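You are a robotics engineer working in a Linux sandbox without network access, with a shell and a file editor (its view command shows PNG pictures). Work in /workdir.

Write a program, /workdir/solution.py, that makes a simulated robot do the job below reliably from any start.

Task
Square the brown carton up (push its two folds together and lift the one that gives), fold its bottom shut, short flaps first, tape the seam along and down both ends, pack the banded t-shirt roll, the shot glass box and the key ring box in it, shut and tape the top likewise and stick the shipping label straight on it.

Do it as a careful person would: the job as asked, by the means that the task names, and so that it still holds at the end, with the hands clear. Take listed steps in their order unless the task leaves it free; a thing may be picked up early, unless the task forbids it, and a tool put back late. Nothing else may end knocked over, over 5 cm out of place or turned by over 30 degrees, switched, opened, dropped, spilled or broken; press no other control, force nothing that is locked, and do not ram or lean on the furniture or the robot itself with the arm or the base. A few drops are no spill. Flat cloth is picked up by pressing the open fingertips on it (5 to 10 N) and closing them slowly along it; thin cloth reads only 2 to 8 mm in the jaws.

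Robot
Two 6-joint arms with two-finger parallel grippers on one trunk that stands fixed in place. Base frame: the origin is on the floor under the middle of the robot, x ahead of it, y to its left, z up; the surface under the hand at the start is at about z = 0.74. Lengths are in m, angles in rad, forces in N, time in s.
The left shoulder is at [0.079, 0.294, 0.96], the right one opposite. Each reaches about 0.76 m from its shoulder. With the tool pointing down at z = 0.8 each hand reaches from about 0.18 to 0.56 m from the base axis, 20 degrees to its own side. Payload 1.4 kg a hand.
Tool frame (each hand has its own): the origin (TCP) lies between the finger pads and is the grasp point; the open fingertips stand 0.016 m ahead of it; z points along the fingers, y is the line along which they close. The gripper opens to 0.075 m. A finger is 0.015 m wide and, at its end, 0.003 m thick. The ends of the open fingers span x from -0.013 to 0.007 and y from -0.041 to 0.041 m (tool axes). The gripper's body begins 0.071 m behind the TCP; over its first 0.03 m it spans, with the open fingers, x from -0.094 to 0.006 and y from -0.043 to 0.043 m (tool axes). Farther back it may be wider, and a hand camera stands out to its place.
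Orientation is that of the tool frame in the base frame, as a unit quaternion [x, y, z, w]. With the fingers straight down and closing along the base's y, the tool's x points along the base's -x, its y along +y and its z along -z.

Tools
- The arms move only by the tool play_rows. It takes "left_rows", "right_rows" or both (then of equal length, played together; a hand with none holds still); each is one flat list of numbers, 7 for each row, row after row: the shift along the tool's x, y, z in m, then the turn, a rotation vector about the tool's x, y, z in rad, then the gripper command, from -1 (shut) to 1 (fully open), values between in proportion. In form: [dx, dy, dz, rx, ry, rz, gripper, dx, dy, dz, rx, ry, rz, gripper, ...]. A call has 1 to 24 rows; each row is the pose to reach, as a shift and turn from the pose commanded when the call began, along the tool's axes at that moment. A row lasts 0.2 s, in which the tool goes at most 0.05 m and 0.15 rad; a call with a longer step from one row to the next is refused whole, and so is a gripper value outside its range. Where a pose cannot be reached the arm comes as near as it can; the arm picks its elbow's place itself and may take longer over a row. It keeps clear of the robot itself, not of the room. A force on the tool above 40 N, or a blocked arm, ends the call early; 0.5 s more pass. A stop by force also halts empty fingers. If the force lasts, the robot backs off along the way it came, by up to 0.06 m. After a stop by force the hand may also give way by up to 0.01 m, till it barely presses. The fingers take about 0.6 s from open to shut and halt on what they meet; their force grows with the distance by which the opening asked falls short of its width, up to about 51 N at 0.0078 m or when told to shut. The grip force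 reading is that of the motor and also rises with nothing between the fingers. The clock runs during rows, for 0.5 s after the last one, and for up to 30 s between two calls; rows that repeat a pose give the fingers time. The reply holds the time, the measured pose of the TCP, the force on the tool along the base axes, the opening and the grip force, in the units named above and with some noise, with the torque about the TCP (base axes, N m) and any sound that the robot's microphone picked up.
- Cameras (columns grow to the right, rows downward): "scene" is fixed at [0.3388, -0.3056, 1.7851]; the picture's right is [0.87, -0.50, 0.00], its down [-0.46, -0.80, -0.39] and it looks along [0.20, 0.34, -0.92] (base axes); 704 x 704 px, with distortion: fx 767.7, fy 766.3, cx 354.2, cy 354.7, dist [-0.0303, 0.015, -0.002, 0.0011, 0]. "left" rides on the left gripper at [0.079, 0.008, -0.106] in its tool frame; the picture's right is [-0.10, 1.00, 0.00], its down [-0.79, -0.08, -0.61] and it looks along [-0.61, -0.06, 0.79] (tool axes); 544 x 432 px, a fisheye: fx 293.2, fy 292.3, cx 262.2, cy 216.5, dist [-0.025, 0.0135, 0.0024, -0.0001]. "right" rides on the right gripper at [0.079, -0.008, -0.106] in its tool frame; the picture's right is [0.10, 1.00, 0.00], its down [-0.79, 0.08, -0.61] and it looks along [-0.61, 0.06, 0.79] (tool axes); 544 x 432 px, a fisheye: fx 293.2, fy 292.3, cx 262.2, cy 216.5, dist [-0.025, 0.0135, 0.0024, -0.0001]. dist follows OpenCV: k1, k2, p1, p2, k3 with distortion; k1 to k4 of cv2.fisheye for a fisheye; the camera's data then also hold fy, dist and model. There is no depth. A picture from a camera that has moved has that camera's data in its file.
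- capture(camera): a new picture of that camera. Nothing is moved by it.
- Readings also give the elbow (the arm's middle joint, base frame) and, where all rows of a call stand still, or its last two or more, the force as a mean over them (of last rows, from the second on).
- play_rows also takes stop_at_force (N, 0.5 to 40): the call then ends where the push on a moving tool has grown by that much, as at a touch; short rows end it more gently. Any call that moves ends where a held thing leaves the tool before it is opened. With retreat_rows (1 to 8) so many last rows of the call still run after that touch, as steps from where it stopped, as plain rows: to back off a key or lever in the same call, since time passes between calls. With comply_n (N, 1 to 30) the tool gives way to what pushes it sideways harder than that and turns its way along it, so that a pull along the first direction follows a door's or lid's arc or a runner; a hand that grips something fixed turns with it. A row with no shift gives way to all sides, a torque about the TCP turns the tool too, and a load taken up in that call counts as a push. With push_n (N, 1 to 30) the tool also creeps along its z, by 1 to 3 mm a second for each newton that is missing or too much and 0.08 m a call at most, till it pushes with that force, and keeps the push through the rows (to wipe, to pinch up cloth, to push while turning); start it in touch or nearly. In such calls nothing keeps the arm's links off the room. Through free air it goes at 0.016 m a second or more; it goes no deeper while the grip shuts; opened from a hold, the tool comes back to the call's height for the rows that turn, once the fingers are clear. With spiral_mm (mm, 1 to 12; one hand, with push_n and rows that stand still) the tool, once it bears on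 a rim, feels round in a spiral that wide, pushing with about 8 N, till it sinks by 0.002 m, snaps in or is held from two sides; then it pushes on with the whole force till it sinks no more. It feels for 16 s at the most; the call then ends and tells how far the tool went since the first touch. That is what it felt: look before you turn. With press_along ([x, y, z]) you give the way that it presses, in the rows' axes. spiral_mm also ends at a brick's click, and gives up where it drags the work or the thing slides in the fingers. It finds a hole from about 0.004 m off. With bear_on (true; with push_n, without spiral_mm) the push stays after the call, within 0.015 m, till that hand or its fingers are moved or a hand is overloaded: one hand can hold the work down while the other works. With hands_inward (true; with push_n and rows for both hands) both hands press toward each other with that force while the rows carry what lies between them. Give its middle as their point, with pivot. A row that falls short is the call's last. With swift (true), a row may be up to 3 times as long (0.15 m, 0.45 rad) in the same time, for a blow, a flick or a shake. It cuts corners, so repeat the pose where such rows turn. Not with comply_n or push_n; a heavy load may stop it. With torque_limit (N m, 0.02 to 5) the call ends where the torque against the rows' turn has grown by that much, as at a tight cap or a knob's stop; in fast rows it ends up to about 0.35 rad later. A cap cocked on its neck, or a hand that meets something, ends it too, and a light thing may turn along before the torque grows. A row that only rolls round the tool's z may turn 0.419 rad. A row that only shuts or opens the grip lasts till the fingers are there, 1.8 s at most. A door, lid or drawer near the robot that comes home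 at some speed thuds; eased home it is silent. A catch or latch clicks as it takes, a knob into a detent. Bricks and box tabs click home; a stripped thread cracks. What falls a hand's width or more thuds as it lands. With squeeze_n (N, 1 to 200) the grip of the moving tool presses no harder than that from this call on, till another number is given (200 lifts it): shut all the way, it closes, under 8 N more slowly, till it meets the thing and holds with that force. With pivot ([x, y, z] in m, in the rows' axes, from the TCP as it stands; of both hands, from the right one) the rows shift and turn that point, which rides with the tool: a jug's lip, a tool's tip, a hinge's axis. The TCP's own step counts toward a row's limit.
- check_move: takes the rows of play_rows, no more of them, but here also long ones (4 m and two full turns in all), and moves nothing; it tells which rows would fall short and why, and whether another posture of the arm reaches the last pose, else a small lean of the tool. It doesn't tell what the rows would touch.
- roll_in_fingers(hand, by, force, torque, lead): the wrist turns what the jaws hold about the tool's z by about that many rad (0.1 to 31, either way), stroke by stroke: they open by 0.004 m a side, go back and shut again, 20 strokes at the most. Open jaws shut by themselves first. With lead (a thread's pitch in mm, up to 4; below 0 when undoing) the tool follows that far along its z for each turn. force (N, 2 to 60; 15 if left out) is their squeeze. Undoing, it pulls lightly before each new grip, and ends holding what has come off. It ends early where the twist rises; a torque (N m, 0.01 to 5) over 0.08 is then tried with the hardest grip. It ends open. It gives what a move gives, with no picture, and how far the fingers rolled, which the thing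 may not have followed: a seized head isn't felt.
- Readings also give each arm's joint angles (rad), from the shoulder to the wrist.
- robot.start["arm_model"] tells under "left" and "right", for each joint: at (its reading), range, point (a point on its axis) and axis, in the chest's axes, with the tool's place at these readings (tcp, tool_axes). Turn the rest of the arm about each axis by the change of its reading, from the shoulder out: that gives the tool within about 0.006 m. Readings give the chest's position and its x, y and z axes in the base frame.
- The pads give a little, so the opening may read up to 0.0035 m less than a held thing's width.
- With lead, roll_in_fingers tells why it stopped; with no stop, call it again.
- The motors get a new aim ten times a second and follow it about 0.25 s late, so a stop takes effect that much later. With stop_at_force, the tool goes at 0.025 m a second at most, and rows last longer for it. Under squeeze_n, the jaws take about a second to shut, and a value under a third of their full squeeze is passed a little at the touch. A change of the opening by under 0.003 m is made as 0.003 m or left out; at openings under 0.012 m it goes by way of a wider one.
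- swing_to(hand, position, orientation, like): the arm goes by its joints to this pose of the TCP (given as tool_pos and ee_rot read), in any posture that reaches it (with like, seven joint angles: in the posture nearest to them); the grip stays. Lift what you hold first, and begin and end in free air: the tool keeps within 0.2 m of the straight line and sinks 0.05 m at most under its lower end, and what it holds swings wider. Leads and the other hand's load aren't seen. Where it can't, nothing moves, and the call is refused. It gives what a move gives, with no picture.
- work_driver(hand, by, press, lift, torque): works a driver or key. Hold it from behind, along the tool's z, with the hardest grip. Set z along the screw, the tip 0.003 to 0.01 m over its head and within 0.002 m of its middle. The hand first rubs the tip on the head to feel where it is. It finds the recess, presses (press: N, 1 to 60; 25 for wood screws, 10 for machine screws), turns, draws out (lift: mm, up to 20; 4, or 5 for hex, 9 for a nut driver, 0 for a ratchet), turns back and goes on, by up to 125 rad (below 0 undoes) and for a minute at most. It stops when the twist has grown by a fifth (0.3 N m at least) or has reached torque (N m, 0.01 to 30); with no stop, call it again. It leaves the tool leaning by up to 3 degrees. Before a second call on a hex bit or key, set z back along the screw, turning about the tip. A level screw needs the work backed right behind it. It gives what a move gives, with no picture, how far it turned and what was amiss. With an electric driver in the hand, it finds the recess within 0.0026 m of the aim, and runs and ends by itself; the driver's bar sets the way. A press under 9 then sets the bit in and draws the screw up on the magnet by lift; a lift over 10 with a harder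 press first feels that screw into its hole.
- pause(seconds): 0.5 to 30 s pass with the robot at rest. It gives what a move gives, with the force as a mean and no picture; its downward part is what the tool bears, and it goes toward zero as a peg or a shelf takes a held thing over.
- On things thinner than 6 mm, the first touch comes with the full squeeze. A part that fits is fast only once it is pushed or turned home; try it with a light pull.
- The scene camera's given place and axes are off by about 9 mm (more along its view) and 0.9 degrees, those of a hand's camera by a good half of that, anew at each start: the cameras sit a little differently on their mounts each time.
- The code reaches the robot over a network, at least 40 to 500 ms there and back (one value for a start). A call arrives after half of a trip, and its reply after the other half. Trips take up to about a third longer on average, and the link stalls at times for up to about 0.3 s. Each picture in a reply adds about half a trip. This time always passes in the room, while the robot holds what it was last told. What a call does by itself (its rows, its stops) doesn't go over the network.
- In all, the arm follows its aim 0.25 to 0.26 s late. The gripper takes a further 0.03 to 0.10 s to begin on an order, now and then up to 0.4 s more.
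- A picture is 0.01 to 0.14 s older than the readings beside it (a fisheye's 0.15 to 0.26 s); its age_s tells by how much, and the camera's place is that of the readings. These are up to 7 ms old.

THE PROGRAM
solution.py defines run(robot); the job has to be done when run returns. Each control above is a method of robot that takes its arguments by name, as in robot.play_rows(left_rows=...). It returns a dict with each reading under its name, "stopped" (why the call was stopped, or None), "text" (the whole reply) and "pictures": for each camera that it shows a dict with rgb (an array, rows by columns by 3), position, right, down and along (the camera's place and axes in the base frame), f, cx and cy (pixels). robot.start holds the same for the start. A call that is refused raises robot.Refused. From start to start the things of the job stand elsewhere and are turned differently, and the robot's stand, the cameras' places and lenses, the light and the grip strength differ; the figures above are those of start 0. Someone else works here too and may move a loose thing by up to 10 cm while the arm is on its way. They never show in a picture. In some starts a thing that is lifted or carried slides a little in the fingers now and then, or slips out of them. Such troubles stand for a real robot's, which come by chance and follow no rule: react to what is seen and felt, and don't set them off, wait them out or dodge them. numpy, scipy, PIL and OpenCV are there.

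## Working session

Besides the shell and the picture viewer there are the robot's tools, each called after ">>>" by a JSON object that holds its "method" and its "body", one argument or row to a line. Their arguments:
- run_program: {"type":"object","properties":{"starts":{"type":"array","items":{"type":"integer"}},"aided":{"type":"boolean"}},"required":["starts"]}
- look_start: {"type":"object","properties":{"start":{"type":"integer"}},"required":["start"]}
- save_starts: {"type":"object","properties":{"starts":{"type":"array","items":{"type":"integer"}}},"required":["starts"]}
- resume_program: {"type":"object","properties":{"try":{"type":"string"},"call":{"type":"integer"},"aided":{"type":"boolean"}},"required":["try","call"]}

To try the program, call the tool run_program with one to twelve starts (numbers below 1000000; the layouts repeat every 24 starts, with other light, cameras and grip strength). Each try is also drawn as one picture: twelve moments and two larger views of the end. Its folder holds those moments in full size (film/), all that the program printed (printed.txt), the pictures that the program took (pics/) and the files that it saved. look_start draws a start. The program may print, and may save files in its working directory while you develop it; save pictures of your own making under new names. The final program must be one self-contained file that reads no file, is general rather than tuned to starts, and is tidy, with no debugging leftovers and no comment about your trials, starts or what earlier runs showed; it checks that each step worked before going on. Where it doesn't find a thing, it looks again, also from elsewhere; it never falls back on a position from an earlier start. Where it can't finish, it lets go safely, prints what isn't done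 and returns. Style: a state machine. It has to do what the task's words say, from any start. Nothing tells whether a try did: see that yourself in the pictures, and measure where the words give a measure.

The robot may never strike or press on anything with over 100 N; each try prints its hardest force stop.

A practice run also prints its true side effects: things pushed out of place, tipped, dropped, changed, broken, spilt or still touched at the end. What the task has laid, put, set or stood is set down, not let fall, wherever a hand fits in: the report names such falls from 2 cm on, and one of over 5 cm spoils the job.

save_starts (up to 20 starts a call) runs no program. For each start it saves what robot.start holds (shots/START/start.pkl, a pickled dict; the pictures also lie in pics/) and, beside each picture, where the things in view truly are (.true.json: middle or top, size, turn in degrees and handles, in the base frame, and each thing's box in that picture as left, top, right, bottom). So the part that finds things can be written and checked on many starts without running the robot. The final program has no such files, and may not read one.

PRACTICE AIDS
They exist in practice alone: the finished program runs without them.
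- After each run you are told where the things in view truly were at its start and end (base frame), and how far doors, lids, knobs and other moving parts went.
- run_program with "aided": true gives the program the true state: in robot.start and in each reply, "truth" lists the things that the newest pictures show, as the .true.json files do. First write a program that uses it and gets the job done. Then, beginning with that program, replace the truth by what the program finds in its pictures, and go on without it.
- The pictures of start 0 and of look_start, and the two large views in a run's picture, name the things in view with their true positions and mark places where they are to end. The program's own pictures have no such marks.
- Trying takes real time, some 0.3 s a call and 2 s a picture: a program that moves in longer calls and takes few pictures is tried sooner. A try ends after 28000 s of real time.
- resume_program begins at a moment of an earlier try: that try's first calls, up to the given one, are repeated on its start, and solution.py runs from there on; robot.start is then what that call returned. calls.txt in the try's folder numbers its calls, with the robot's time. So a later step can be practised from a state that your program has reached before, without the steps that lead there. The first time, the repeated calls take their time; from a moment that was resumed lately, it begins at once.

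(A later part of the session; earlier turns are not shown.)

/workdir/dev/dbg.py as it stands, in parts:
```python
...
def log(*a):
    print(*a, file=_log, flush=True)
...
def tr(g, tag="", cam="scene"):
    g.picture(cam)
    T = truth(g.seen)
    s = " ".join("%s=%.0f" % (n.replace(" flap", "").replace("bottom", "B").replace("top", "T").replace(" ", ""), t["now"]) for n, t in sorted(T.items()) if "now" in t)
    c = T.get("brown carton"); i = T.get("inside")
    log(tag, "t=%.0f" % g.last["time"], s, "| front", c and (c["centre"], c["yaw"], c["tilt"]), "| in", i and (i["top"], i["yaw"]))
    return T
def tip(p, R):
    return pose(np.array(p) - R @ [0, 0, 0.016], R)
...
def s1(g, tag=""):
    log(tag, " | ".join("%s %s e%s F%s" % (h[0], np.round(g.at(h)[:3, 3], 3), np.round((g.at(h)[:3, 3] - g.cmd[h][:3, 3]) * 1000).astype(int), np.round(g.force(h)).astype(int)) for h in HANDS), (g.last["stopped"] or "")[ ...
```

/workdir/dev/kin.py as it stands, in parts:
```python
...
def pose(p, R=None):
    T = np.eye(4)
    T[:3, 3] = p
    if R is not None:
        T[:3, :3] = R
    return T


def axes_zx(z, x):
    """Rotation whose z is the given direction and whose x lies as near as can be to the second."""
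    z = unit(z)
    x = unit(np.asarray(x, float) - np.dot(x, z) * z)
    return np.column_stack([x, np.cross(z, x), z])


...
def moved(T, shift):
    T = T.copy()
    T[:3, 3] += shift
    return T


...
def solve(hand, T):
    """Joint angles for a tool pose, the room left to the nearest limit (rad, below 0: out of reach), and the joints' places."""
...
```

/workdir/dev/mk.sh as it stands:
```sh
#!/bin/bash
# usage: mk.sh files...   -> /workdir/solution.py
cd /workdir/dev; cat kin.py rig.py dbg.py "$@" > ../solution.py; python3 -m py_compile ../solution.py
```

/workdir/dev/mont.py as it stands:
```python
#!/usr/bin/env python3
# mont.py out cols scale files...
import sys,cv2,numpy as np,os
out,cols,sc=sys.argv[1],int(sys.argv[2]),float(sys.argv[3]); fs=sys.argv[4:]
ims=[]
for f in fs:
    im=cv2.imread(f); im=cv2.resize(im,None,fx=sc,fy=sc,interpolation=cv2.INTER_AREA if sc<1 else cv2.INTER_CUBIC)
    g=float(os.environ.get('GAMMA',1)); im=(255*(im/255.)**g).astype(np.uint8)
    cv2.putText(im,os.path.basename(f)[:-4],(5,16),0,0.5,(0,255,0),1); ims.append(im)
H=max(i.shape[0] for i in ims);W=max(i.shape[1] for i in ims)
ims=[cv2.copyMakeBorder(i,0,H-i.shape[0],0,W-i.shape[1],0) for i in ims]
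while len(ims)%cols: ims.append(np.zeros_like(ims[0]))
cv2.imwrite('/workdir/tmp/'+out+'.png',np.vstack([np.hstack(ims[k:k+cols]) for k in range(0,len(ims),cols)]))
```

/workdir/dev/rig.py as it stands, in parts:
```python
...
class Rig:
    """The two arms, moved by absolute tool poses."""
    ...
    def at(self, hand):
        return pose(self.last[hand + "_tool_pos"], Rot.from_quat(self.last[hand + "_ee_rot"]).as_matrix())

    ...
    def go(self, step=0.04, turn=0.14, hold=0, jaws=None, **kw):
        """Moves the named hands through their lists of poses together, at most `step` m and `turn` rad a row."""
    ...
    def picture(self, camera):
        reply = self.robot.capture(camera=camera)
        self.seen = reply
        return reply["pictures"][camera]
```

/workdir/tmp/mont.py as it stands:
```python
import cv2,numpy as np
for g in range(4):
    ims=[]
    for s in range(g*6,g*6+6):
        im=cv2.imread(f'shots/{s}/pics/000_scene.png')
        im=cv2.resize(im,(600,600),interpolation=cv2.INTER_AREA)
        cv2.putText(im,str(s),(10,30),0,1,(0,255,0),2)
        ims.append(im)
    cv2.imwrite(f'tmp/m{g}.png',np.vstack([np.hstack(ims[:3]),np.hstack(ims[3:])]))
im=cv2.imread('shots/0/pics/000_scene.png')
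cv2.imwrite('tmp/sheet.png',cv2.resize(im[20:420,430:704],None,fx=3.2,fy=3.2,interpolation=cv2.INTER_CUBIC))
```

```bash
cd /workdir; R=$(dev/last); cut -c1-250 $R/log.txt | sed 's/[a-z]*[BT]=-\?0 //g'; cat $R/printed.txt; tail -1 $R/calls.txt;  GAMMA=0.7 dev/mont.py a 3 0.8 $(ls $R/pics/*.png | tail -n 3)
```

```text
 l [0.453 0.311 0.756] e[1 3 3] F[-6 -2  3] | r [ 0.466 -0.113  0.766] e[ 5  0 10] F[-2  0  4] 
push l [0.456 0.286 0.756] e[ 3 28  2] F[0 9 4] | r [ 0.46  -0.083  0.76 ] e[ -1 -20 -15] F[ 0 -5 -2] 
ov 0.025 t=9 backwall=178 leftwall=2 rightwall=2 | front None | in ([0.418, 0.178, 0.819], -88.0)
push l [0.456 0.285 0.755] e[ 3 41  2] F[ 1 11  5] | r [ 0.462 -0.082  0.759] e[  0 -34 -21] F[-1 -8 -1] 
ov 0.040 t=12 backwall=178 leftwall=2 rightwall=2 | front None | in ([0.419, 0.177, 0.819], -88.0)
push l [0.456 0.284 0.755] e[ 3 50  2] F[ 1 12  6] | r [ 0.463 -0.08   0.759] e[  2 -43 -24] F[  1 -11  -1] 
ov 0.050 t=14 backwall=178 leftwall=2 rightwall=2 | front None | in ([0.42, 0.177, 0.818], -88.0)
push l [0.456 0.283 0.756] e[ 3 59  2] F[-2 15  6] | r [ 0.469 -0.079  0.76 ] e[  8 -52 -27] F[ -2 -13   0] 
ov 0.060 t=16 backwall=178 leftwall=2 rightwall=2 | front None | in ([0.422, 0.177, 0.819], -87.0)
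push l [0.455 0.282 0.755] e[ 3 68  2] F[-1 16  7] | r [ 0.47  -0.078  0.759] e[  9 -60 -31] F[ -3 -14   3] 
ov 0.070 t=18 backwall=178 leftwall=2 rightwall=2 | front None | in ([0.422, 0.176, 0.819], -86.0)
push l [0.455 0.281 0.755] e[ 3 78  2] F[ 0 19  8] | r [ 0.471 -0.077  0.759] e[ 10 -70 -35] F[ -8 -18   1] 
ov 0.080 t=20 backwall=178 leftwall=2 rightwall=2 | front None | in ([0.423, 0.176, 0.818], -86.0)
push l [0.455 0.28  0.755] e[ 3 87  1] F[-3 20  9] | r [ 0.474 -0.076  0.76 ] e[ 13 -78 -38] F[ -2 -18   0] 
ov 0.090 t=22 backwall=178 leftwall=2 rightwall=2 | front None | in ([0.424, 0.175, 0.818], -86.0)
push l [0.455 0.279 0.755] e[ 3 96  2] F[ 1 22  9] | r [ 0.476 -0.075  0.76 ] e[ 15 -87 -41] F[  0 -20   1] 
ov 0.100 t=25 backwall=178 leftwall=2 rightwall=2 | front None | in ([0.424, 0.175, 0.818], -86.0)
21 26.4 s capture
```

View /workdir/tmp/a.png

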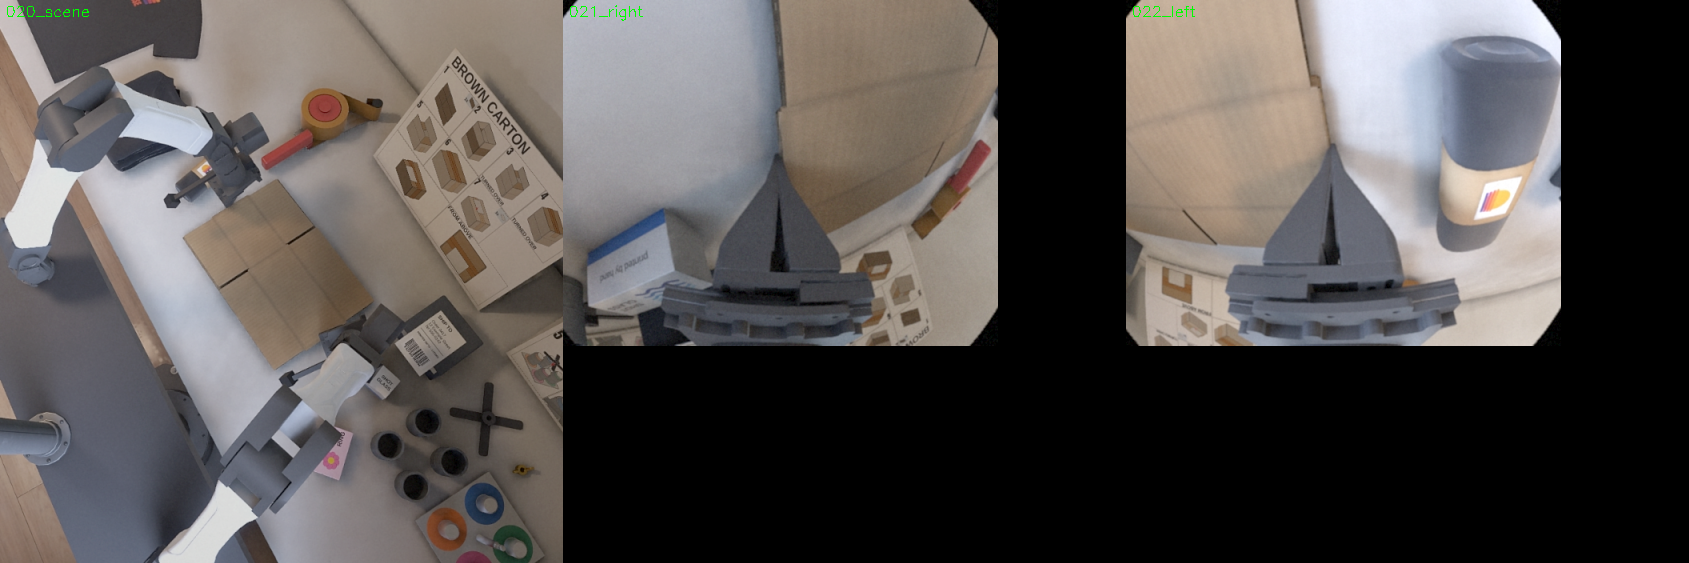

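```bash
cd /workdir
cat > dev/e2.py <<'E'
def run(robot):
    g = Rig(robot)
    X = 0.457; yl = 0.277; yh = 0.068; W = 0.15
    g.go(jaws={"left": 0.075})
    g.go(left=pose([0.31, 0.11, 0.80], axes_zx([0.9, 0, -1], [-1, 0, 0]))); g.picture("left")
    g.go(left=pose([0.33, 0.11, 0.775], axes_zx([0.7, 0, -1], [-1, 0, 0]))); g.picture("left")
    RL = axes_zx([0.45, 0, -1], [0, -1, 0]); RR = axes_zx([0.15, 0.9, -1], [-1, 0, 0])
    L = tip([0.315, 0.16, 0.74], RL); R = tip([X + 0.006, yh - W - 0.025, 0.744], RR)
    g.go(left=[moved(L, [0, 0, 0.05]), moved(L, [0, 0, 0.02])], right=[moved(R, [0, 0, 0.12]), moved(R, [0, 0, 0.02])], jaws={"left": 0, "right": 0})
    g.go(left=moved(L, [0, 0, -0.012]), right=R, step=0.01); s1(g)
    L[2, 3] = g.at("left")[2, 3] + 0.007
    g.go(left=moved(L, [0, 0, 0.004])); s1(g); g.go(left=moved(L, [0.03, 0, 0]), step=0.005); s1(g); tr(g); g.picture("left")
    g.go(left=moved(L, [0.03, 0, -0.025]), step=0.005); s1(g); tr(g); g.picture("left")
    R1 = moved(R, [0, 0.04, 0])
    g.go(right=R1, step=0.005); s1(g)
    g.go(right=moved(R1, [0, 0.008, 0.04]), step=0.004); s1(g); tr(g); g.picture("left")
E
dev/mk.sh e2.py
```

```text
(no output)
```

>>> {"method": "run_program", "body": {
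  "starts": [14],
  "aided": true
}}

```text
start 14: the program ran to its end; ended at 26 s after 18 calls; force stops 0; side effects: none; picture: runs/010_start14/film.png
truly, at the start (base frame, m): banded t-shirt roll middle [0.453, 0.375, 0.76], turned 15.0 degrees; brown carton inside top [0.418, 0.173, 0.818], turned -88.0 degrees; shot glass box middle [0.525, -0.192, 0.762], turned -73.0 degrees; key ring box middle [0.381, -0.274, 0.753], turned 40.0 degrees; shipping label middle [0.641, -0.197, 0.815], turned -86.0 degrees; brown carton left bottom flap middle [0.377, 0.202, 0.748], turned to 0.0 degrees (shut 90.0, open 0.0); brown carton front bottom flap middle [0.374, 0.172, 0.742], turned to 0.0 degrees (shut 90.0, open 0.0); brown carton left wall middle [0.462, 0.205, 0.748], turned to 2.0 degrees (shut 90.0, open 0.0); silicone wrap middle [0.472, -0.398, 0.772], turned -90.0 degrees; silicone wrap middle [0.472, -0.315, 0.772], turned -90.0 degrees; brown carton back bottom flap middle [0.38, 0.022, 0.751], turned to 0.0 degrees (shut 90.0, open 0.0); brown carton left top flap middle [0.547, 0.208, 0.748], turned to 0.0 degrees (shut 90.0, open 0.0); brown carton front top flap middle [0.552, 0.178, 0.742], turned to 0.0 degrees (shut 90.0, open 0.0); brown carton right bottom flap middle [0.385, -0.008, 0.744], turned to -0.0 degrees (shut 90.0, open 0.0); brown carton back wall middle [0.468, 0.025, 0.751], turned to 178.0 degrees (shut 90.0, open 0.0); silicone wrap middle [0.555, -0.398, 0.772], turned -90.0 degrees
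truly, at the end (base frame, m): brown carton middle [0.464, 0.187, 0.742], turned -89.0 degrees; banded t-shirt roll middle [0.453, 0.375, 0.76], turned 15.0 degrees; brown carton inside top [0.42, 0.186, 0.818], turned -89.0 degrees; shot glass box middle [0.525, -0.191, 0.762], turned -74.0 degrees; key ring box middle [0.381, -0.274, 0.753], turned 40.0 degrees; shipping label middle [0.641, -0.197, 0.815], turned -86.0 degrees; brown carton front bottom flap middle [0.375, 0.184, 0.742], turned to 0.0 degrees (shut 90.0, open 0.0); brown carton left bottom flap middle [0.379, 0.215, 0.748], turned to 0.0 degrees (shut 90.0, open 0.0); brown carton right wall middle [0.469, 0.006, 0.744], turned to 2.0 degrees (shut 90.0, open 0.0); brown carton back wall middle [0.468, 0.037, 0.751], turned to 178.0 degrees (shut 90.0, open 0.0); brown carton right bottom flap middle [0.384, 0.005, 0.744], turned to -0.0 degrees (shut 90.0, open 0.0); brown carton left wall middle [0.464, 0.217, 0.748], turned to 2.0 degrees (shut 90.0, open 0.0); brown carton back bottom flap middle [0.379, 0.035, 0.751], turned to 0.0 degrees (shut 90.0, open 0.0); brown carton back top flap middle [0.557, 0.039, 0.751], turned to 0.0 degrees (shut 90.0, open 0.0); brown carton left top flap middle [0.548, 0.219, 0.748], turned to 0.0 degrees (shut 90.0, open 0.0); brown carton front top flap middle [0.553, 0.189, 0.742], turned to 0.0 degrees (shut 90.0, open 0.0)
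truly, parts that move: brown carton left bottom flap turns from 90 (shut) to 0 (open) degrees: 0 at the start, 0 to 0 on the way, 0 at the end; brown carton front bottom flap turns from 90 (shut) to 0 (open) degrees: 0 at the start, 0 to 0 on the way, 0 at the end; brown carton left wall turns from 90 (shut) to 0 (open) degrees: 2 at the start, 2 to 2 on the way, 2 at the end; brown carton back bottom flap turns from 90 (shut) to 0 (open) degrees: 0 at the start, 0 to 0 on the way, 0 at the end; brown carton left top flap turns from 90 (shut) to 0 (open) degrees: 0 at the start, 0 to 0 on the way, 0 at the end; brown carton front top flap turns from 90 (shut) to 0 (open) degrees: 0 at the start, 0 to 0 on the way, 0 at the end; brown carton right bottom flap turns from 90 (shut) to 0 (open) degrees: -0 at the start, -0 to -0 on the way, -0 at the end; brown carton back wall turns from 90 (shut) to 0 (open) degrees: 178 at the start, 178 to 178 on the way, 178 at the end
```

```bash
cd /workdir; R=$(dev/last); cut -c1-250 $R/log.txt | sed 's/[a-z]*[BT]=-\?0 //g'; cat $R/printed.txt; tail -1 $R/calls.txt;  GAMMA=0.7 dev/mont.py a 3 1.1 $(ls $R/pics/*left.png | tail -n 5)
```

```text
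 l [0.304 0.176 0.767] e[-5 16 24] F[0 1 3] | r [ 0.465 -0.116  0.767] e[ 4  1 11] F[-2  0  4] 
 l [0.307 0.177 0.802] e[-1 17 24] F[-1 -1 -3] | r [ 0.465 -0.116  0.767] e[ 4  1 11] F[-3 -1  4] 
 l [0.334 0.177 0.794] e[-4 17 20] F[ 1 -2 -2] | r [ 0.465 -0.116  0.767] e[ 4  1 11] F[-3  0  3] 
 t=15 backwall=178 leftwall=2 rightwall=2 | front ([0.463, 0.175, 0.742], -88.0, 0) | in ([0.418, 0.173, 0.818], -88.0)
 l [0.334 0.177 0.771] e[-4 17 22] F[0 0 2] | r [ 0.465 -0.116  0.767] e[ 4  1 11] F[-3  0  4] 
 t=18 backwall=178 leftwall=2 rightwall=2 | front ([0.463, 0.175, 0.742], -88.0, 0) | in ([0.418, 0.173, 0.818], -88.0)
 l [0.334 0.177 0.771] e[-4 17 22] F[ 0 -1  1] | r [ 0.461 -0.08   0.758] e[ 0 -2  2] F[-2  0  0] 
 l [0.334 0.177 0.771] e[-4 17 22] F[0 1 2] | r [ 0.459 -0.071  0.793] e[-2 -2 -3] F[-1 -1 -2] 
 t=25 backwall=178 leftwall=2 rightwall=2 | front ([0.464, 0.187, 0.742], -89.0, 0) | in ([0.42, 0.186, 0.818], -89.0)
18 26.0 s capture
```

View /workdir/tmp/a.png

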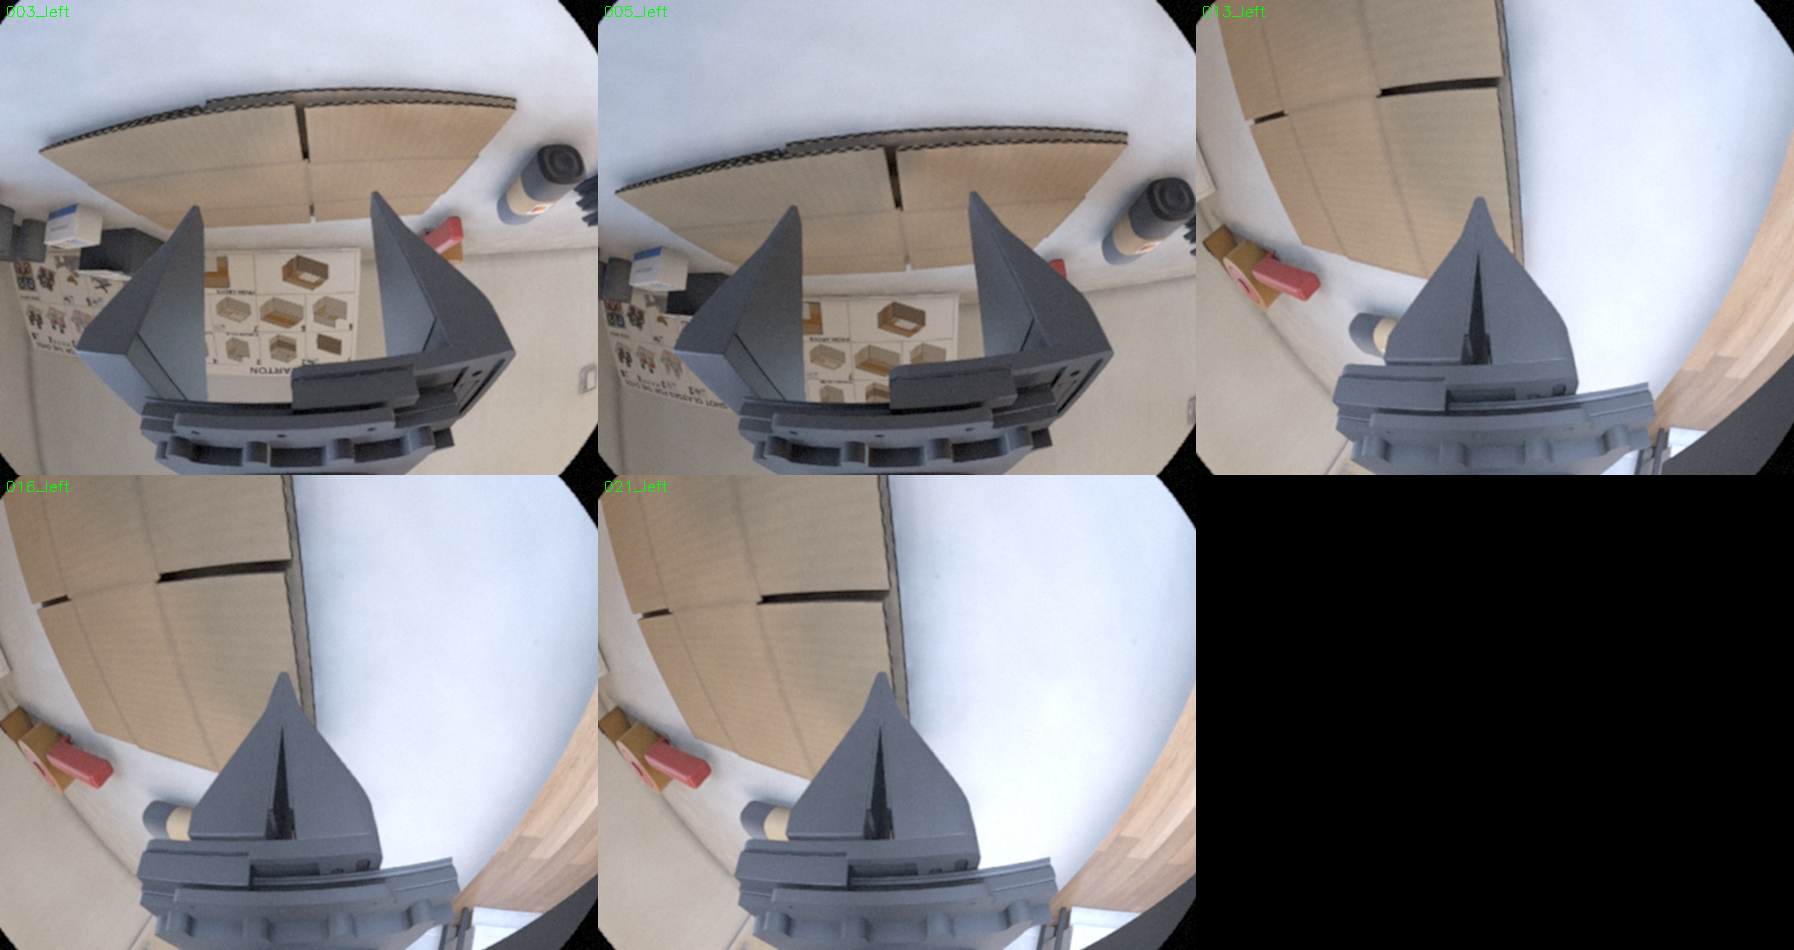

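```bash
cd /workdir; cat >> dev/dbg.py <<'E'
_rows = Rig.rows
def _rows_dbg(self, paths, grips=None, **o):
    for h, p in paths.items():
        r = [solve(h, T)[1] for T in p]
        if min(r) < 0.02: log("!!REACH", h, round(min(r), 2), solve(h, p[int(np.argmin(r))])[0], p[int(np.argmin(r))][:3, 3])
    out = _rows(self, paths, grips, **o)
    for l in self.last["text"].split("\n"):
        if not l.startswith(("time", "left_", "right_", "chest", "left joints", "right joints")): log("   >>", l[:260])
    return out
Rig.rows = _rows_dbg
E
sed -i 's/RL = axes_zx(\[0.45, 0, -1\], \[0, -1, 0\])/RL = axes_zx([0.45, 0, -1], [0, 1, 0])/; /0.31, 0.11, 0.80/d; /0.33, 0.11, 0.775/d' dev/e2.py; dev/mk.sh e2.py
```

```text
(no output)
```

>>> {"method": "run_program", "body": {
  "starts": [14],
  "aided": true
}}

```text
start 14: the program ran to its end; ended at 22 s after 14 calls; force stops 0; side effects: carton right is still touched; carton front bottom is still touched; picture: runs/011_start14/film.png
truly, at the start (base frame, m): banded t-shirt roll middle [0.453, 0.375, 0.76], turned 15.0 degrees; brown carton inside top [0.418, 0.173, 0.818], turned -88.0 degrees; shot glass box middle [0.525, -0.192, 0.762], turned -73.0 degrees; key ring box middle [0.381, -0.274, 0.753], turned 40.0 degrees; shipping label middle [0.641, -0.197, 0.815], turned -86.0 degrees; brown carton left bottom flap middle [0.377, 0.202, 0.748], turned to 0.0 degrees (shut 90.0, open 0.0); brown carton front bottom flap middle [0.374, 0.172, 0.742], turned to 0.0 degrees (shut 90.0, open 0.0); brown carton left wall middle [0.462, 0.205, 0.748], turned to 2.0 degrees (shut 90.0, open 0.0); silicone wrap middle [0.472, -0.398, 0.772], turned -90.0 degrees; silicone wrap middle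 [0.472, -0.315, 0.772], turned -90.0 degrees; brown carton back bottom flap middle [0.38, 0.022, 0.751], turned to 0.0 degrees (shut 90.0, open 0.0); brown carton left top flap middle [0.547, 0.208, 0.748], turned to 0.0 degrees (shut 90.0, open 0.0); brown carton front top flap middle [0.552, 0.178, 0.742], turned to 0.0 degrees (shut 90.0, open 0.0); brown carton right bottom flap middle [0.385, -0.008, 0.744], turned to -0.0 degrees (shut 90.0, open 0.0); brown carton back wall middle [0.468, 0.025, 0.751], turned to 178.0 degrees (shut 90.0, open 0.0); silicone wrap middle [0.555, -0.398, 0.772], turned -90.0 degrees
truly, at the end (base frame, m): brown carton middle [0.476, 0.176, 0.742], turned -88.0 degrees; banded t-shirt roll middle [0.453, 0.375, 0.76], turned 15.0 degrees; brown carton inside top [0.431, 0.174, 0.819], turned -88.0 degrees; shot glass box middle [0.526, -0.192, 0.762], turned -73.0 degrees; key ring box middle [0.381, -0.274, 0.753], turned 40.0 degrees; shipping label middle [0.641, -0.197, 0.815], turned -86.0 degrees; brown carton front bottom flap middle [0.387, 0.172, 0.742], turned to -0.1 degrees (shut 90.0, open 0.0); brown carton left bottom flap middle [0.389, 0.204, 0.76], turned to 0.0 degrees (shut 90.0, open 0.0); brown carton right wall middle [0.482, -0.003, 0.757], turned to 11.2 degrees (shut 90.0, open 0.0); brown carton right bottom flap middle [0.397, -0.006, 0.757], turned to -0.0 degrees (shut 90.0, open 0.0); brown carton back wall middle [0.481, 0.029, 0.775], turned to 168.8 degrees (shut 90.0, open 0.0); brown carton back bottom flap middle [0.392, 0.025, 0.775], turned to 0.0 degrees (shut 90.0, open 0.0); brown carton right top flap middle [0.567, 0.0, 0.757], turned to -0.0 degrees (shut 90.0, open 0.0); brown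 carton left wall middle [0.474, 0.207, 0.761], turned to 11.2 degrees (shut 90.0, open 0.0); brown carton back top flap middle [0.57, 0.032, 0.776], turned to 0.0 degrees (shut 90.0, open 0.0); brown carton front top flap middle [0.564, 0.179, 0.743], turned to 0.0 degrees (shut 90.0, open 0.0)
truly, parts that move: brown carton left bottom flap turns from 90 (shut) to 0 (open) degrees: 0 at the start, 0 to 0 on the way, 0 at the end; brown carton front bottom flap turns from 90 (shut) to 0 (open) degrees: 0 at the start, -0.1 to 0 on the way, -0.1 at the end; brown carton left wall turns from 90 (shut) to 0 (open) degrees: 2 at the start, 2 to 11.2 on the way, 11.2 at the end; brown carton back bottom flap turns from 90 (shut) to 0 (open) degrees: 0 at the start, 0 to 0 on the way, 0 at the end; brown carton left top flap turns from 90 (shut) to 0 (open) degrees: 0 at the start, 0 to 0 on the way, 0 at the end; brown carton front top flap turns from 90 (shut) to 0 (open) degrees: 0 at the start, 0 to 0 on the way, 0 at the end; brown carton right bottom flap turns from 90 (shut) to 0 (open) degrees: -0 at the start, -0 to -0 on the way, -0 at the end; brown carton back wall turns from 90 (shut) to 0 (open) degrees: 178 at the start, 168.8 to 178 on the way, 168.8 at the end
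```

```bash
cd /workdir; cat > dev/show <<'E'
#!/bin/bash
R=$(/workdir/dev/last $1); echo $R; cut -c1-300 $R/log.txt | sed 's/[a-z]*[BT]=-\?0 //g'; tail -5 $R/printed.txt; tail -1 $R/calls.txt
E
chmod +x dev/show; dev/show; R=$(dev/last);  GAMMA=0.7 dev/mont.py a 3 0.9 $(ls $R/pics/*left.png | tail -n 3)
```

```text
/workdir/runs/011_start14/
 l [0.31  0.159 0.748] e[ 2 -1  5] F[-6 -1 12] | r [ 0.465 -0.116  0.767] e[ 4  2 11] F[-2  1  2] 
 l [0.307 0.162 0.758] e[-1  2 -1] F[ 0 -1 -4] | r [ 0.465 -0.116  0.767] e[ 4  2 11] F[0 0 4] 
 l [0.336 0.161 0.755] e[-2  1  0] F[-3  2  2] | r [ 0.465 -0.116  0.767] e[ 4  2 11] F[-1 -1  3] 
 t=10 backwall=178 leftwall=2 rightwall=2 | front None | in ([0.419, 0.173, 0.818], -88.0)
 l [0.347 0.16  0.748] e[ 8  0 18] F[-7  1 15] | r [ 0.466 -0.116  0.767] e[ 4  2 11] F[-1 -1  4] 
 t=13 backwall=178 leftwall=2 rightwall=2 | front ([0.474, 0.174, 0.742], -88.0, 0) | in ([0.43, 0.173, 0.819], -88.0)
 l [0.348 0.16  0.748] e[ 9  0 18] F[-7  2 15] | r [ 0.464 -0.088  0.756] e[  3 -11   0] F[-7 -4  3] 
 l [0.348 0.16  0.748] e[ 9  1 19] F[-5  1 13] | r [ 0.465 -0.085  0.782] e[  4 -16 -13] F[ 7 -1 -5] 
 t=20 backwall=169 leftwall=11 rightwall=11 | front ([0.476, 0.176, 0.742], -88.0, 0) | in ([0.431, 0.174, 0.819], -88.0)
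14 21.4 s capture
```

View /workdir/tmp/a.png

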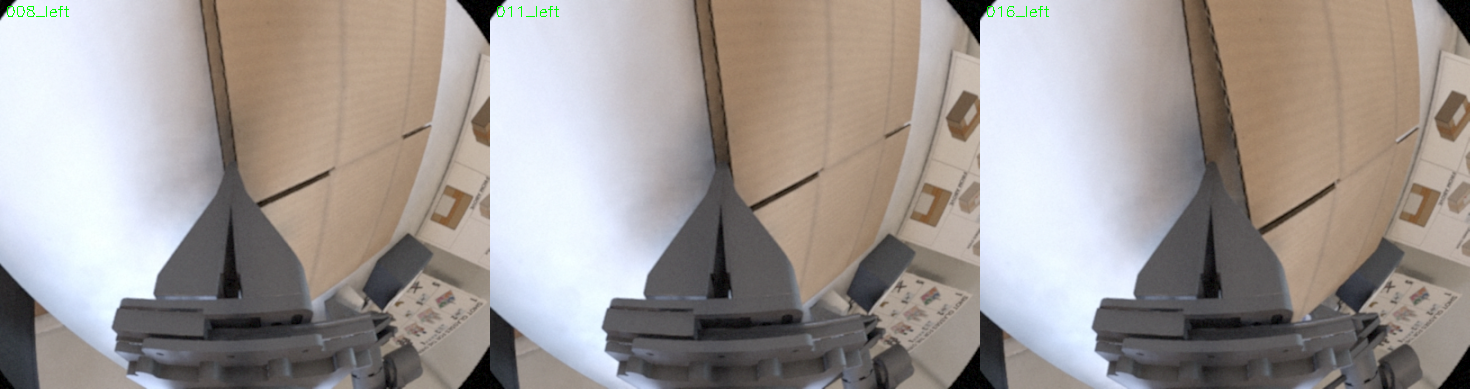

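```bash
cd /workdir
cat >> dev/dbg.py <<'E'
import pickle, base64, os
RESUME = None
class Counted:
    def __init__(self, robot, n=0):
        self._r = robot; self.n = n; self.start = robot.start; self.Refused = robot.Refused
    def __getattr__(self, k):
        f = getattr(self._r, k)
        def call(**kw):
            self.n += 1
            return f(**kw)
        return call
def ck(g, name, obj=None):
    last = {k: v for k, v in g.last.items() if k not in ("pictures", "truth")}
    pickle.dump(dict(n=g.robot.n, cmd=g.cmd, grip=g.grip, last=last, obj=obj), open("ck_%s.pkl" % name, "wb"))
def dev_rig(robot):
    g = Rig.__new__(Rig)
    if RESUME:
        d = pickle.loads(base64.b64decode(RESUME))
        g.robot = Counted(robot, d["n"]); g.cmd, g.grip, g.last, g.obj = d["cmd"], d["grip"], d["last"], d["obj"]
    else:
        g.__init__(Counted(robot)); g.obj = None
    return g
E
cat > dev/mk.sh <<'E'
#!/bin/bash
cd /workdir/dev; cat kin.py cam.py rig.py dbg.py "$@" > ../solution.py
if [ -n "$RES" ]; then python3 - <<P
import glob,pickle,base64
r,n="$RES".split(":"); f=glob.glob('/workdir/runs/%03d_*/ck_%s.pkl'%(int(r),n))[0]
b=open(f,'rb').read(); open('/workdir/solution.py','a').write('\nRESUME = %r\n'%base64.b64encode(b).decode())
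import re,pickletools
ops=[a for o,a,p in pickletools.genops(b)]; i=ops.index('n'); print('resume try',f.split('/')[-2],'call',[a for a in ops[i:] if isinstance(a,int)][0])
P
fi
python3 -m py_compile ../solution.py
E
cat > dev/e2.py <<'E'
def run(robot):
    g = dev_rig(robot)
    X = 0.457; yl = 0.277; yh = 0.068; W = 0.15
    RL = axes_zx([0.45, 0, -1], [0, 1, 0]); RR = axes_zx([0.15, 0.9, -1], [-1, 0, 0])
    L = tip([0.315, 0.16, 0.74], RL); R = tip([X + 0.006, yh - W - 0.025, 0.744], RR)
    g.go(left=[moved(L, [0, 0, 0.05]), moved(L, [0, 0, 0.02])], right=[moved(R, [0, 0, 0.12]), moved(R, [0, 0, 0.02])], jaws={"left": 0, "right": 0})
    g.go(left=moved(L, [0, 0, -0.012]), right=R, step=0.01)
    L[2, 3] = g.at("left")[2, 3] + 0.007
    g.go(left=moved(L, [0, 0, 0.004])); g.go(left=moved(L, [0.03, 0, 0]), step=0.005)
    g.go(left=moved(L, [0.03, 0, -0.025]), step=0.005)
    R1 = moved(R, [0, 0.04, 0])
    g.go(right=R1, step=0.005)
    g.go(right=moved(R1, [0, 0.008, 0.04]), step=0.004); s1(g); tr(g); ck(g, "a")
    yh = 0.071
    def arc(a, r):
        a = np.radians(a)
        return tip([0.47, yh - r * np.cos(a) - 0.006 * np.sin(a), 0.743 + r * np.sin(a)], RR)
    g.go(right=[arc(a, 0.135 - 0.001 * (a - 18)) for a in range(18, 41, 2)], step=0.01); s1(g); tr(g, "40")
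    g.go(right=[arc(a, 0.113) for a in range(35, 14, -5)]); s1(g); tr(g, "back15")
    g.go(right=[arc(a, 0.113) for a in range(20, 91, 5)]); s1(g); tr(g, "90"); ck(g, "sq")
    g.go(right=[arc(a, 0.113) for a in range(85, 29, -5)]); s1(g); tr(g, "back 30")
    g.last = g.robot.pause(seconds=10); tr(g, "wait")
    g.go(right=[arc(a, 0.113) for a in range(35, 116, 5)]); s1(g); tr(g, "115")
    g.go(right=[arc(a, 0.113) for a in range(110, 39, -5)]); s1(g); tr(g, "back 40")
    g.last = g.robot.pause(seconds=10); tr(g, "wait")
E
dev/mk.sh e2.py
```

```text
(no output)
```

>>> {"method": "run_program", "body": {
  "starts": [14],
  "aided": true
}}

```text
start 14: the program ran to its end; ended at 65 s after 24 calls; force stops 0; side effects: carton front bottom is still touched; picture: runs/012_start14/film.png
truly, at the start (base frame, m): banded t-shirt roll middle [0.453, 0.375, 0.76], turned 15.0 degrees; brown carton inside top [0.418, 0.173, 0.818], turned -88.0 degrees; shot glass box middle [0.525, -0.192, 0.762], turned -73.0 degrees; key ring box middle [0.381, -0.274, 0.753], turned 40.0 degrees; shipping label middle [0.641, -0.197, 0.815], turned -86.0 degrees; brown carton left bottom flap middle [0.377, 0.202, 0.748], turned to 0.0 degrees (shut 90.0, open 0.0); brown carton front bottom flap middle [0.374, 0.172, 0.742], turned to 0.0 degrees (shut 90.0, open 0.0); brown carton left wall middle [0.462, 0.205, 0.748], turned to 2.0 degrees (shut 90.0, open 0.0); silicone wrap middle [0.472, -0.398, 0.772], turned -90.0 degrees; silicone wrap middle [0.472, -0.315, 0.772], turned -90.0 degrees; brown carton back bottom flap middle [0.38, 0.022, 0.751], turned to 0.0 degrees (shut 90.0, open 0.0); brown carton left top flap middle [0.547,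 0.208, 0.748], turned to 0.0 degrees (shut 90.0, open 0.0); brown carton front top flap middle [0.552, 0.178, 0.742], turned to 0.0 degrees (shut 90.0, open 0.0); brown carton right bottom flap middle [0.385, -0.008, 0.744], turned to -0.0 degrees (shut 90.0, open 0.0); brown carton back wall middle [0.468, 0.025, 0.751], turned to 178.0 degrees (shut 90.0, open 0.0); silicone wrap middle [0.555, -0.398, 0.772], turned -90.0 degrees
truly, at the end (base frame, m): brown carton middle [0.48, 0.199, 0.742], turned -81.0 degrees; banded t-shirt roll middle [0.453, 0.375, 0.76], turned 15.0 degrees; brown carton inside top [0.435, 0.193, 0.819], turned -81.0 degrees; shot glass box middle [0.525, -0.192, 0.762], turned -73.0 degrees; key ring box middle [0.381, -0.274, 0.753], turned 40.0 degrees; shipping label middle [0.641, -0.197, 0.815], turned -86.0 degrees; brown carton front bottom flap middle [0.392, 0.186, 0.742], turned to -0.1 degrees (shut 90.0, open 0.0); brown carton right bottom flap middle [0.42, 0.025, 0.791], turned to -0.0 degrees (shut 90.0, open 0.0); brown carton right wall middle [0.504, 0.037, 0.791], turned to 40.3 degrees (shut 90.0, open 0.0); brown carton left bottom flap middle [0.388, 0.235, 0.794], turned to 0.1 degrees (shut 90.0, open 0.0); brown carton back bottom flap middle [0.409, 0.073, 0.843], turned to 0.0 degrees (shut 90.0, open 0.0); brown carton back wall middle [0.496, 0.086, 0.843], turned to 139.7 degrees (shut 90.0, open 0.0); brown carton right top flap middle [0.588, 0.05, 0.791], turned to -0.0 degrees (shut 90.0, open 0.0); brown carton left wall middle [0.472, 0.248, 0.794], turned to 40.3 degrees (shut 90.0, open 0.0); brown carton back top flap middle [0.584, 0.099, 0.843], turned to 0.0 degrees (shut 90.0, open 0.0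); brown carton front top flap middle [0.567, 0.212, 0.742], turned to 0.0 degrees (shut 90.0, open 0.0)
truly, parts that move: brown carton left bottom flap turns from 90 (shut) to 0 (open) degrees: 0 at the start, 0 to 0.1 on the way, 0.1 at the end; brown carton front bottom flap turns from 90 (shut) to 0 (open) degrees: 0 at the start, -0.1 to 0.7 on the way, -0.1 at the end; brown carton left wall turns from 90 (shut) to 0 (open) degrees: 2 at the start, 2 to 97.1 on the way, 40.3 at the end; brown carton back bottom flap turns from 90 (shut) to 0 (open) degrees: 0 at the start, 0 to 0 on the way, 0 at the end; brown carton left top flap turns from 90 (shut) to 0 (open) degrees: 0 at the start, 0 to 1.7 on the way, 1.7 at the end; brown carton front top flap turns from 90 (shut) to 0 (open) degrees: 0 at the start, 0 to 0 on the way, 0 at the end; brown carton right bottom flap turns from 90 (shut) to 0 (open) degrees: -0 at the start, -0 to -0 on the way, -0 at the end; brown carton back wall turns from 90 (shut) to 0 (open) degrees: 178 at the start, 82.9 to 178 on the way, 139.7 at the end
```

```bash
cd /workdir; dev/show; R=$(dev/last);  GAMMA=0.7 dev/mont.py a 3 0.6 $(ls $R/pics/*scene.png | tail -n 6)
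```

```text
/workdir/runs/012_start14/
 l [0.35  0.16  0.748] e[12 -1 18] F[-5  1 14] | r [ 0.464 -0.086  0.782] e[  3 -16 -14] F[ 3 -4 -4] 
 t=17 backwall=169 leftwall=11 rightwall=11 | front None | in ([0.433, 0.174, 0.819], -88.0)
 l [0.354 0.164 0.748] e[15  4 18] F[-3  2 10] | r [ 0.483 -0.058  0.815] e[ 15 -28 -12] F[ 4 -6 -1] 
40 t=21 backwall=156 frontB=1 leftwall=24 rightwall=24 | front None | in ([0.435, 0.187, 0.819], -84.0)
 l [0.354 0.164 0.748] e[15  5 18] F[-3  2 10] | r [ 0.485 -0.068  0.784] e[ 17 -17   0] F[ 2 -3  2] 
back15 t=23 backwall=167 leftwall=13 rightwall=13 | front None | in ([0.436, 0.187, 0.819], -84.0)
 l [0.354 0.167 0.748] e[15  7 18] F[-2  2 10] | r [0.474 0.041 0.863] e[  6 -13  -5] F[-10  -8   0] 
90 t=28 backwall=110 leftT=2 leftwall=70 rightwall=70 | front None | in ([0.435, 0.193, 0.818], -82.0)
 l [0.354 0.167 0.748] e[15  7 18] F[-3  2 10] | r [ 0.47  -0.04   0.813] e[1 0 2] F[ 5  1 -1] 
back 30 t=32 backwall=149 leftT=1 leftwall=31 rightwall=31 | front None | in ([0.435, 0.193, 0.819], -82.0)
wait t=44 backwall=149 leftT=1 leftwall=31 rightwall=31 | front None | in ([0.435, 0.193, 0.819], -82.0)
 l [0.354 0.167 0.748] e[15  7 18] F[-2  1 10] | r [0.47  0.092 0.856] e[  2 -11  -1] F[-4 -5  0] 
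115 t=48 backwall=83 leftwall=97 rightwall=97 | front ([0.479, 0.199, 0.742], -82.0, 0) | in ([0.435, 0.193, 0.818], -82.0)
 l [0.354 0.167 0.748] e[16  7 18] F[-2  3 10] | r [ 0.468 -0.028  0.828] e[0 2 1] F[-4 -1  2] 
back 40 t=53 backwall=140 leftwall=40 rightwall=40 | front ([0.479, 0.199, 0.742], -82.0, 0) | in ([0.435, 0.193, 0.819], -82.0)
wait t=65 backwall=140 leftwall=40 rightwall=40 | front ([0.48, 0.199, 0.742], -81.0, 0) | in ([0.435, 0.193, 0.819], -81.0)
24 65.0 s capture
```

View /workdir/tmp/a.png

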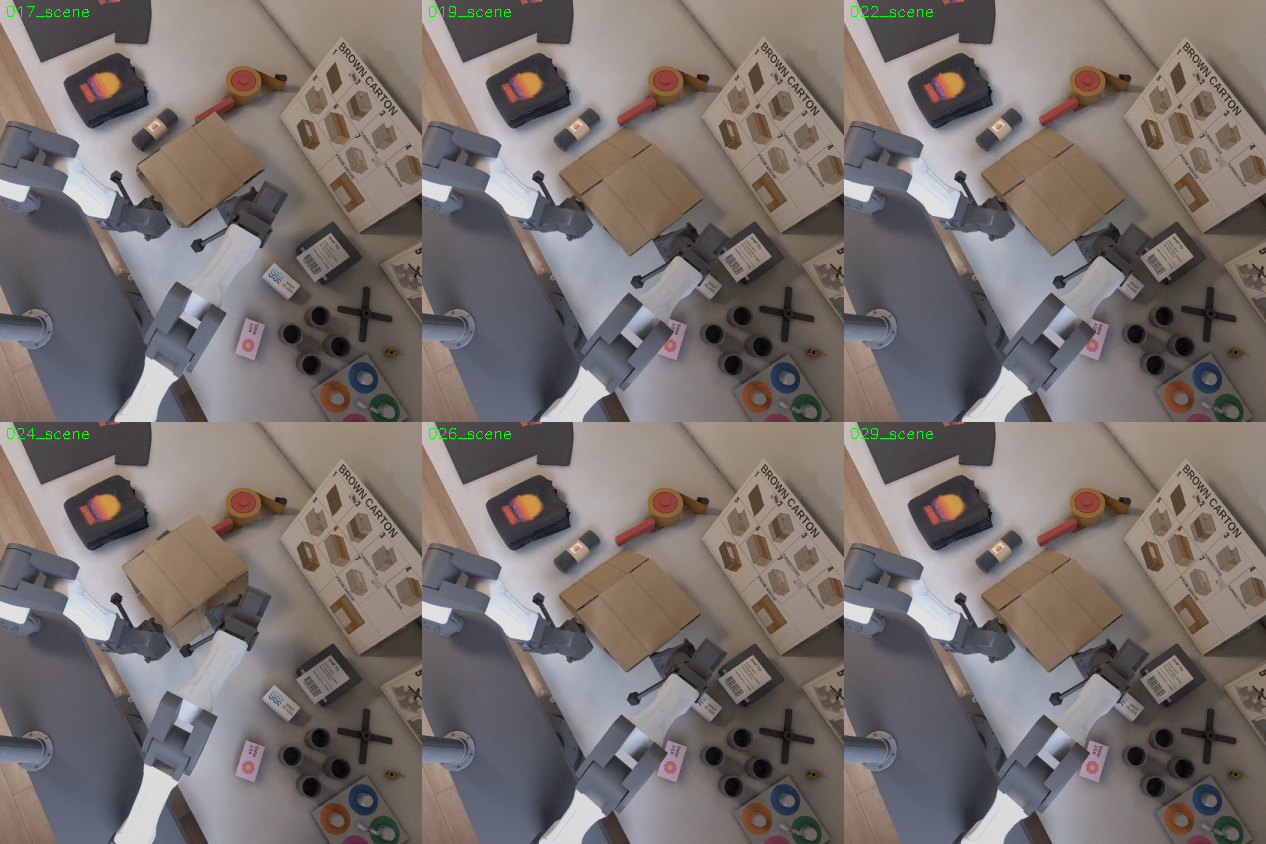

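```bash
cd /workdir
cat > dev/e3.py <<'E'
def run(robot):
    g = dev_rig(robot)
    yh = 0.085
    def arc(a, r):
        a = np.radians(a)
        return tip([0.46, yh - r * np.cos(a) - 0.006 * np.sin(a), 0.743 + r * np.sin(a)], axes_zx([0.3, 0.9, -1], [-1, 0, 0]))
    def cyc(top, hold=0, r=0.105):
        g.go(right=[arc(a, r) for a in range(60, top + 1, 5)]); s1(g)
        if hold: g.last = g.robot.pause(seconds=hold)
        tr(g, "at %d hold %d" % (top, hold))
        g.go(right=[arc(a, r + 0.01) for a in range(top - 5, 39, -5)]); tr(g, "   back")
    cyc(105); cyc(105); cyc(105, 30); cyc(105); cyc(130); cyc(150); cyc(170)
    g.last = g.robot.pause(seconds=30); tr(g, "wait")
E
RES=12:sq dev/mk.sh e3.py
```

```text
resume try 012_start14 call 14
```

>>> {"method": "resume_program", "body": {
  "try": "012_start14",
  "call": 14,
  "aided": true
}}

```text
start 14: the program ran to its end; ended at 153 s after 32 calls; force stops 0; side effects: carton back bottom is still touched; carton front bottom is still touched; picture: runs/013_start14/film.png
truly, at the start (base frame, m): banded t-shirt roll middle [0.453, 0.375, 0.76], turned 15.0 degrees; brown carton inside top [0.418, 0.173, 0.818], turned -88.0 degrees; shot glass box middle [0.525, -0.192, 0.762], turned -73.0 degrees; key ring box middle [0.381, -0.274, 0.753], turned 40.0 degrees; shipping label middle [0.641, -0.197, 0.815], turned -86.0 degrees; brown carton left bottom flap middle [0.377, 0.202, 0.748], turned to 0.0 degrees (shut 90.0, open 0.0); brown carton front bottom flap middle [0.374, 0.172, 0.742], turned to 0.0 degrees (shut 90.0, open 0.0); brown carton left wall middle [0.462, 0.205, 0.748], turned to 2.0 degrees (shut 90.0, open 0.0); silicone wrap middle [0.472,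 -0.398, 0.772], turned -90.0 degrees; silicone wrap middle [0.472, -0.315, 0.772], turned -90.0 degrees; brown carton back bottom flap middle [0.38, 0.022, 0.751], turned to 0.0 degrees (shut 90.0, open 0.0); brown carton left top flap middle [0.547, 0.208, 0.748], turned to 0.0 degrees (shut 90.0, open 0.0); brown carton front top flap middle [0.552, 0.178, 0.742], turned to 0.0 degrees (shut 90.0, open 0.0); brown carton right bottom flap middle [0.385, -0.008, 0.744], turned to -0.0 degrees (shut 90.0, open 0.0); brown carton back wall middle [0.468, 0.025, 0.751], turned to 178.0 degrees (shut 90.0, open 0.0); silicone wrap middle [0.555, -0.398, 0.772], turned -90.0 degrees
truly, at the end (base frame, m): banded t-shirt roll middle [0.453, 0.375, 0.76], turned 15.0 degrees; brown carton inside top [0.436, 0.195, 0.819], turned -80.0 degrees; shot glass box middle [0.525, -0.192, 0.762], turned -73.0 degrees; key ring box middle [0.381, -0.274, 0.753], turned 40.0 degrees; shipping label middle [0.641, -0.197, 0.815], turned -86.0 degrees; brown carton front bottom flap middle [0.392, 0.188, 0.742], turned to -0.1 degrees (shut 90.0, open 0.0); brown carton right bottom flap middle [0.426, 0.016, 0.772], turned to 0.1 degrees (shut 90.0, open 0.0); brown carton back bottom flap middle [0.415, 0.052, 0.806], turned to 0.0 degrees (shut 90.0, open 0.0); brown carton left bottom flap middle [0.39, 0.225, 0.776], turned to 0.1 degrees (shut 90.0, open 0.0); brown carton right wall middle [0.509, 0.03, 0.772], turned to 23.7 degrees (shut 90.0, open 0.0); brown carton back wall middle [0.503, 0.067, 0.806], turned to 156.3 degrees (shut 90.0, open 0.0); brown carton left wall middle [0.474, 0.239, 0.776], turned to 23.7 degrees (shut 90.0, open 0.0); brown carton right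 top flap middle [0.593, 0.045, 0.772], turned to -0.0 degrees (shut 90.0, open 0.0); brown carton back top flap middle [0.591, 0.082, 0.806], turned to 0.0 degrees (shut 90.0, open 0.0); brown carton front top flap middle [0.567, 0.218, 0.742], turned to 0.0 degrees (shut 90.0, open 0.0); brown carton left top flap middle [0.557, 0.253, 0.775], turned to 1.3 degrees (shut 90.0, open 0.0)
truly, parts that move: brown carton left bottom flap turns from 90 (shut) to 0 (open) degrees: 0 at the start, 0 to 0.1 on the way, 0.1 at the end; brown carton front bottom flap turns from 90 (shut) to 0 (open) degrees: 0 at the start, -0.1 to 0.7 on the way, -0.1 at the end; brown carton left wall turns from 90 (shut) to 0 (open) degrees: 2 at the start, 2 to 106.7 on the way, 23.7 at the end; brown carton back bottom flap turns from 90 (shut) to 0 (open) degrees: 0 at the start, 0 to 0 on the way, 0 at the end; brown carton left top flap turns from 90 (shut) to 0 (open) degrees: 0 at the start, 0 to 2 on the way, 1.3 at the end; brown carton front top flap turns from 90 (shut) to 0 (open) degrees: 0 at the start, 0 to 0 on the way, 0 at the end; brown carton right bottom flap turns from 90 (shut) to 0 (open) degrees: -0 at the start, -0 to 0.1 on the way, 0.1 at the end; brown carton back wall turns from 90 (shut) to 0 (open) degrees: 178 at the start, 73.3 to 178 on the way, 156.3 at the end
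```

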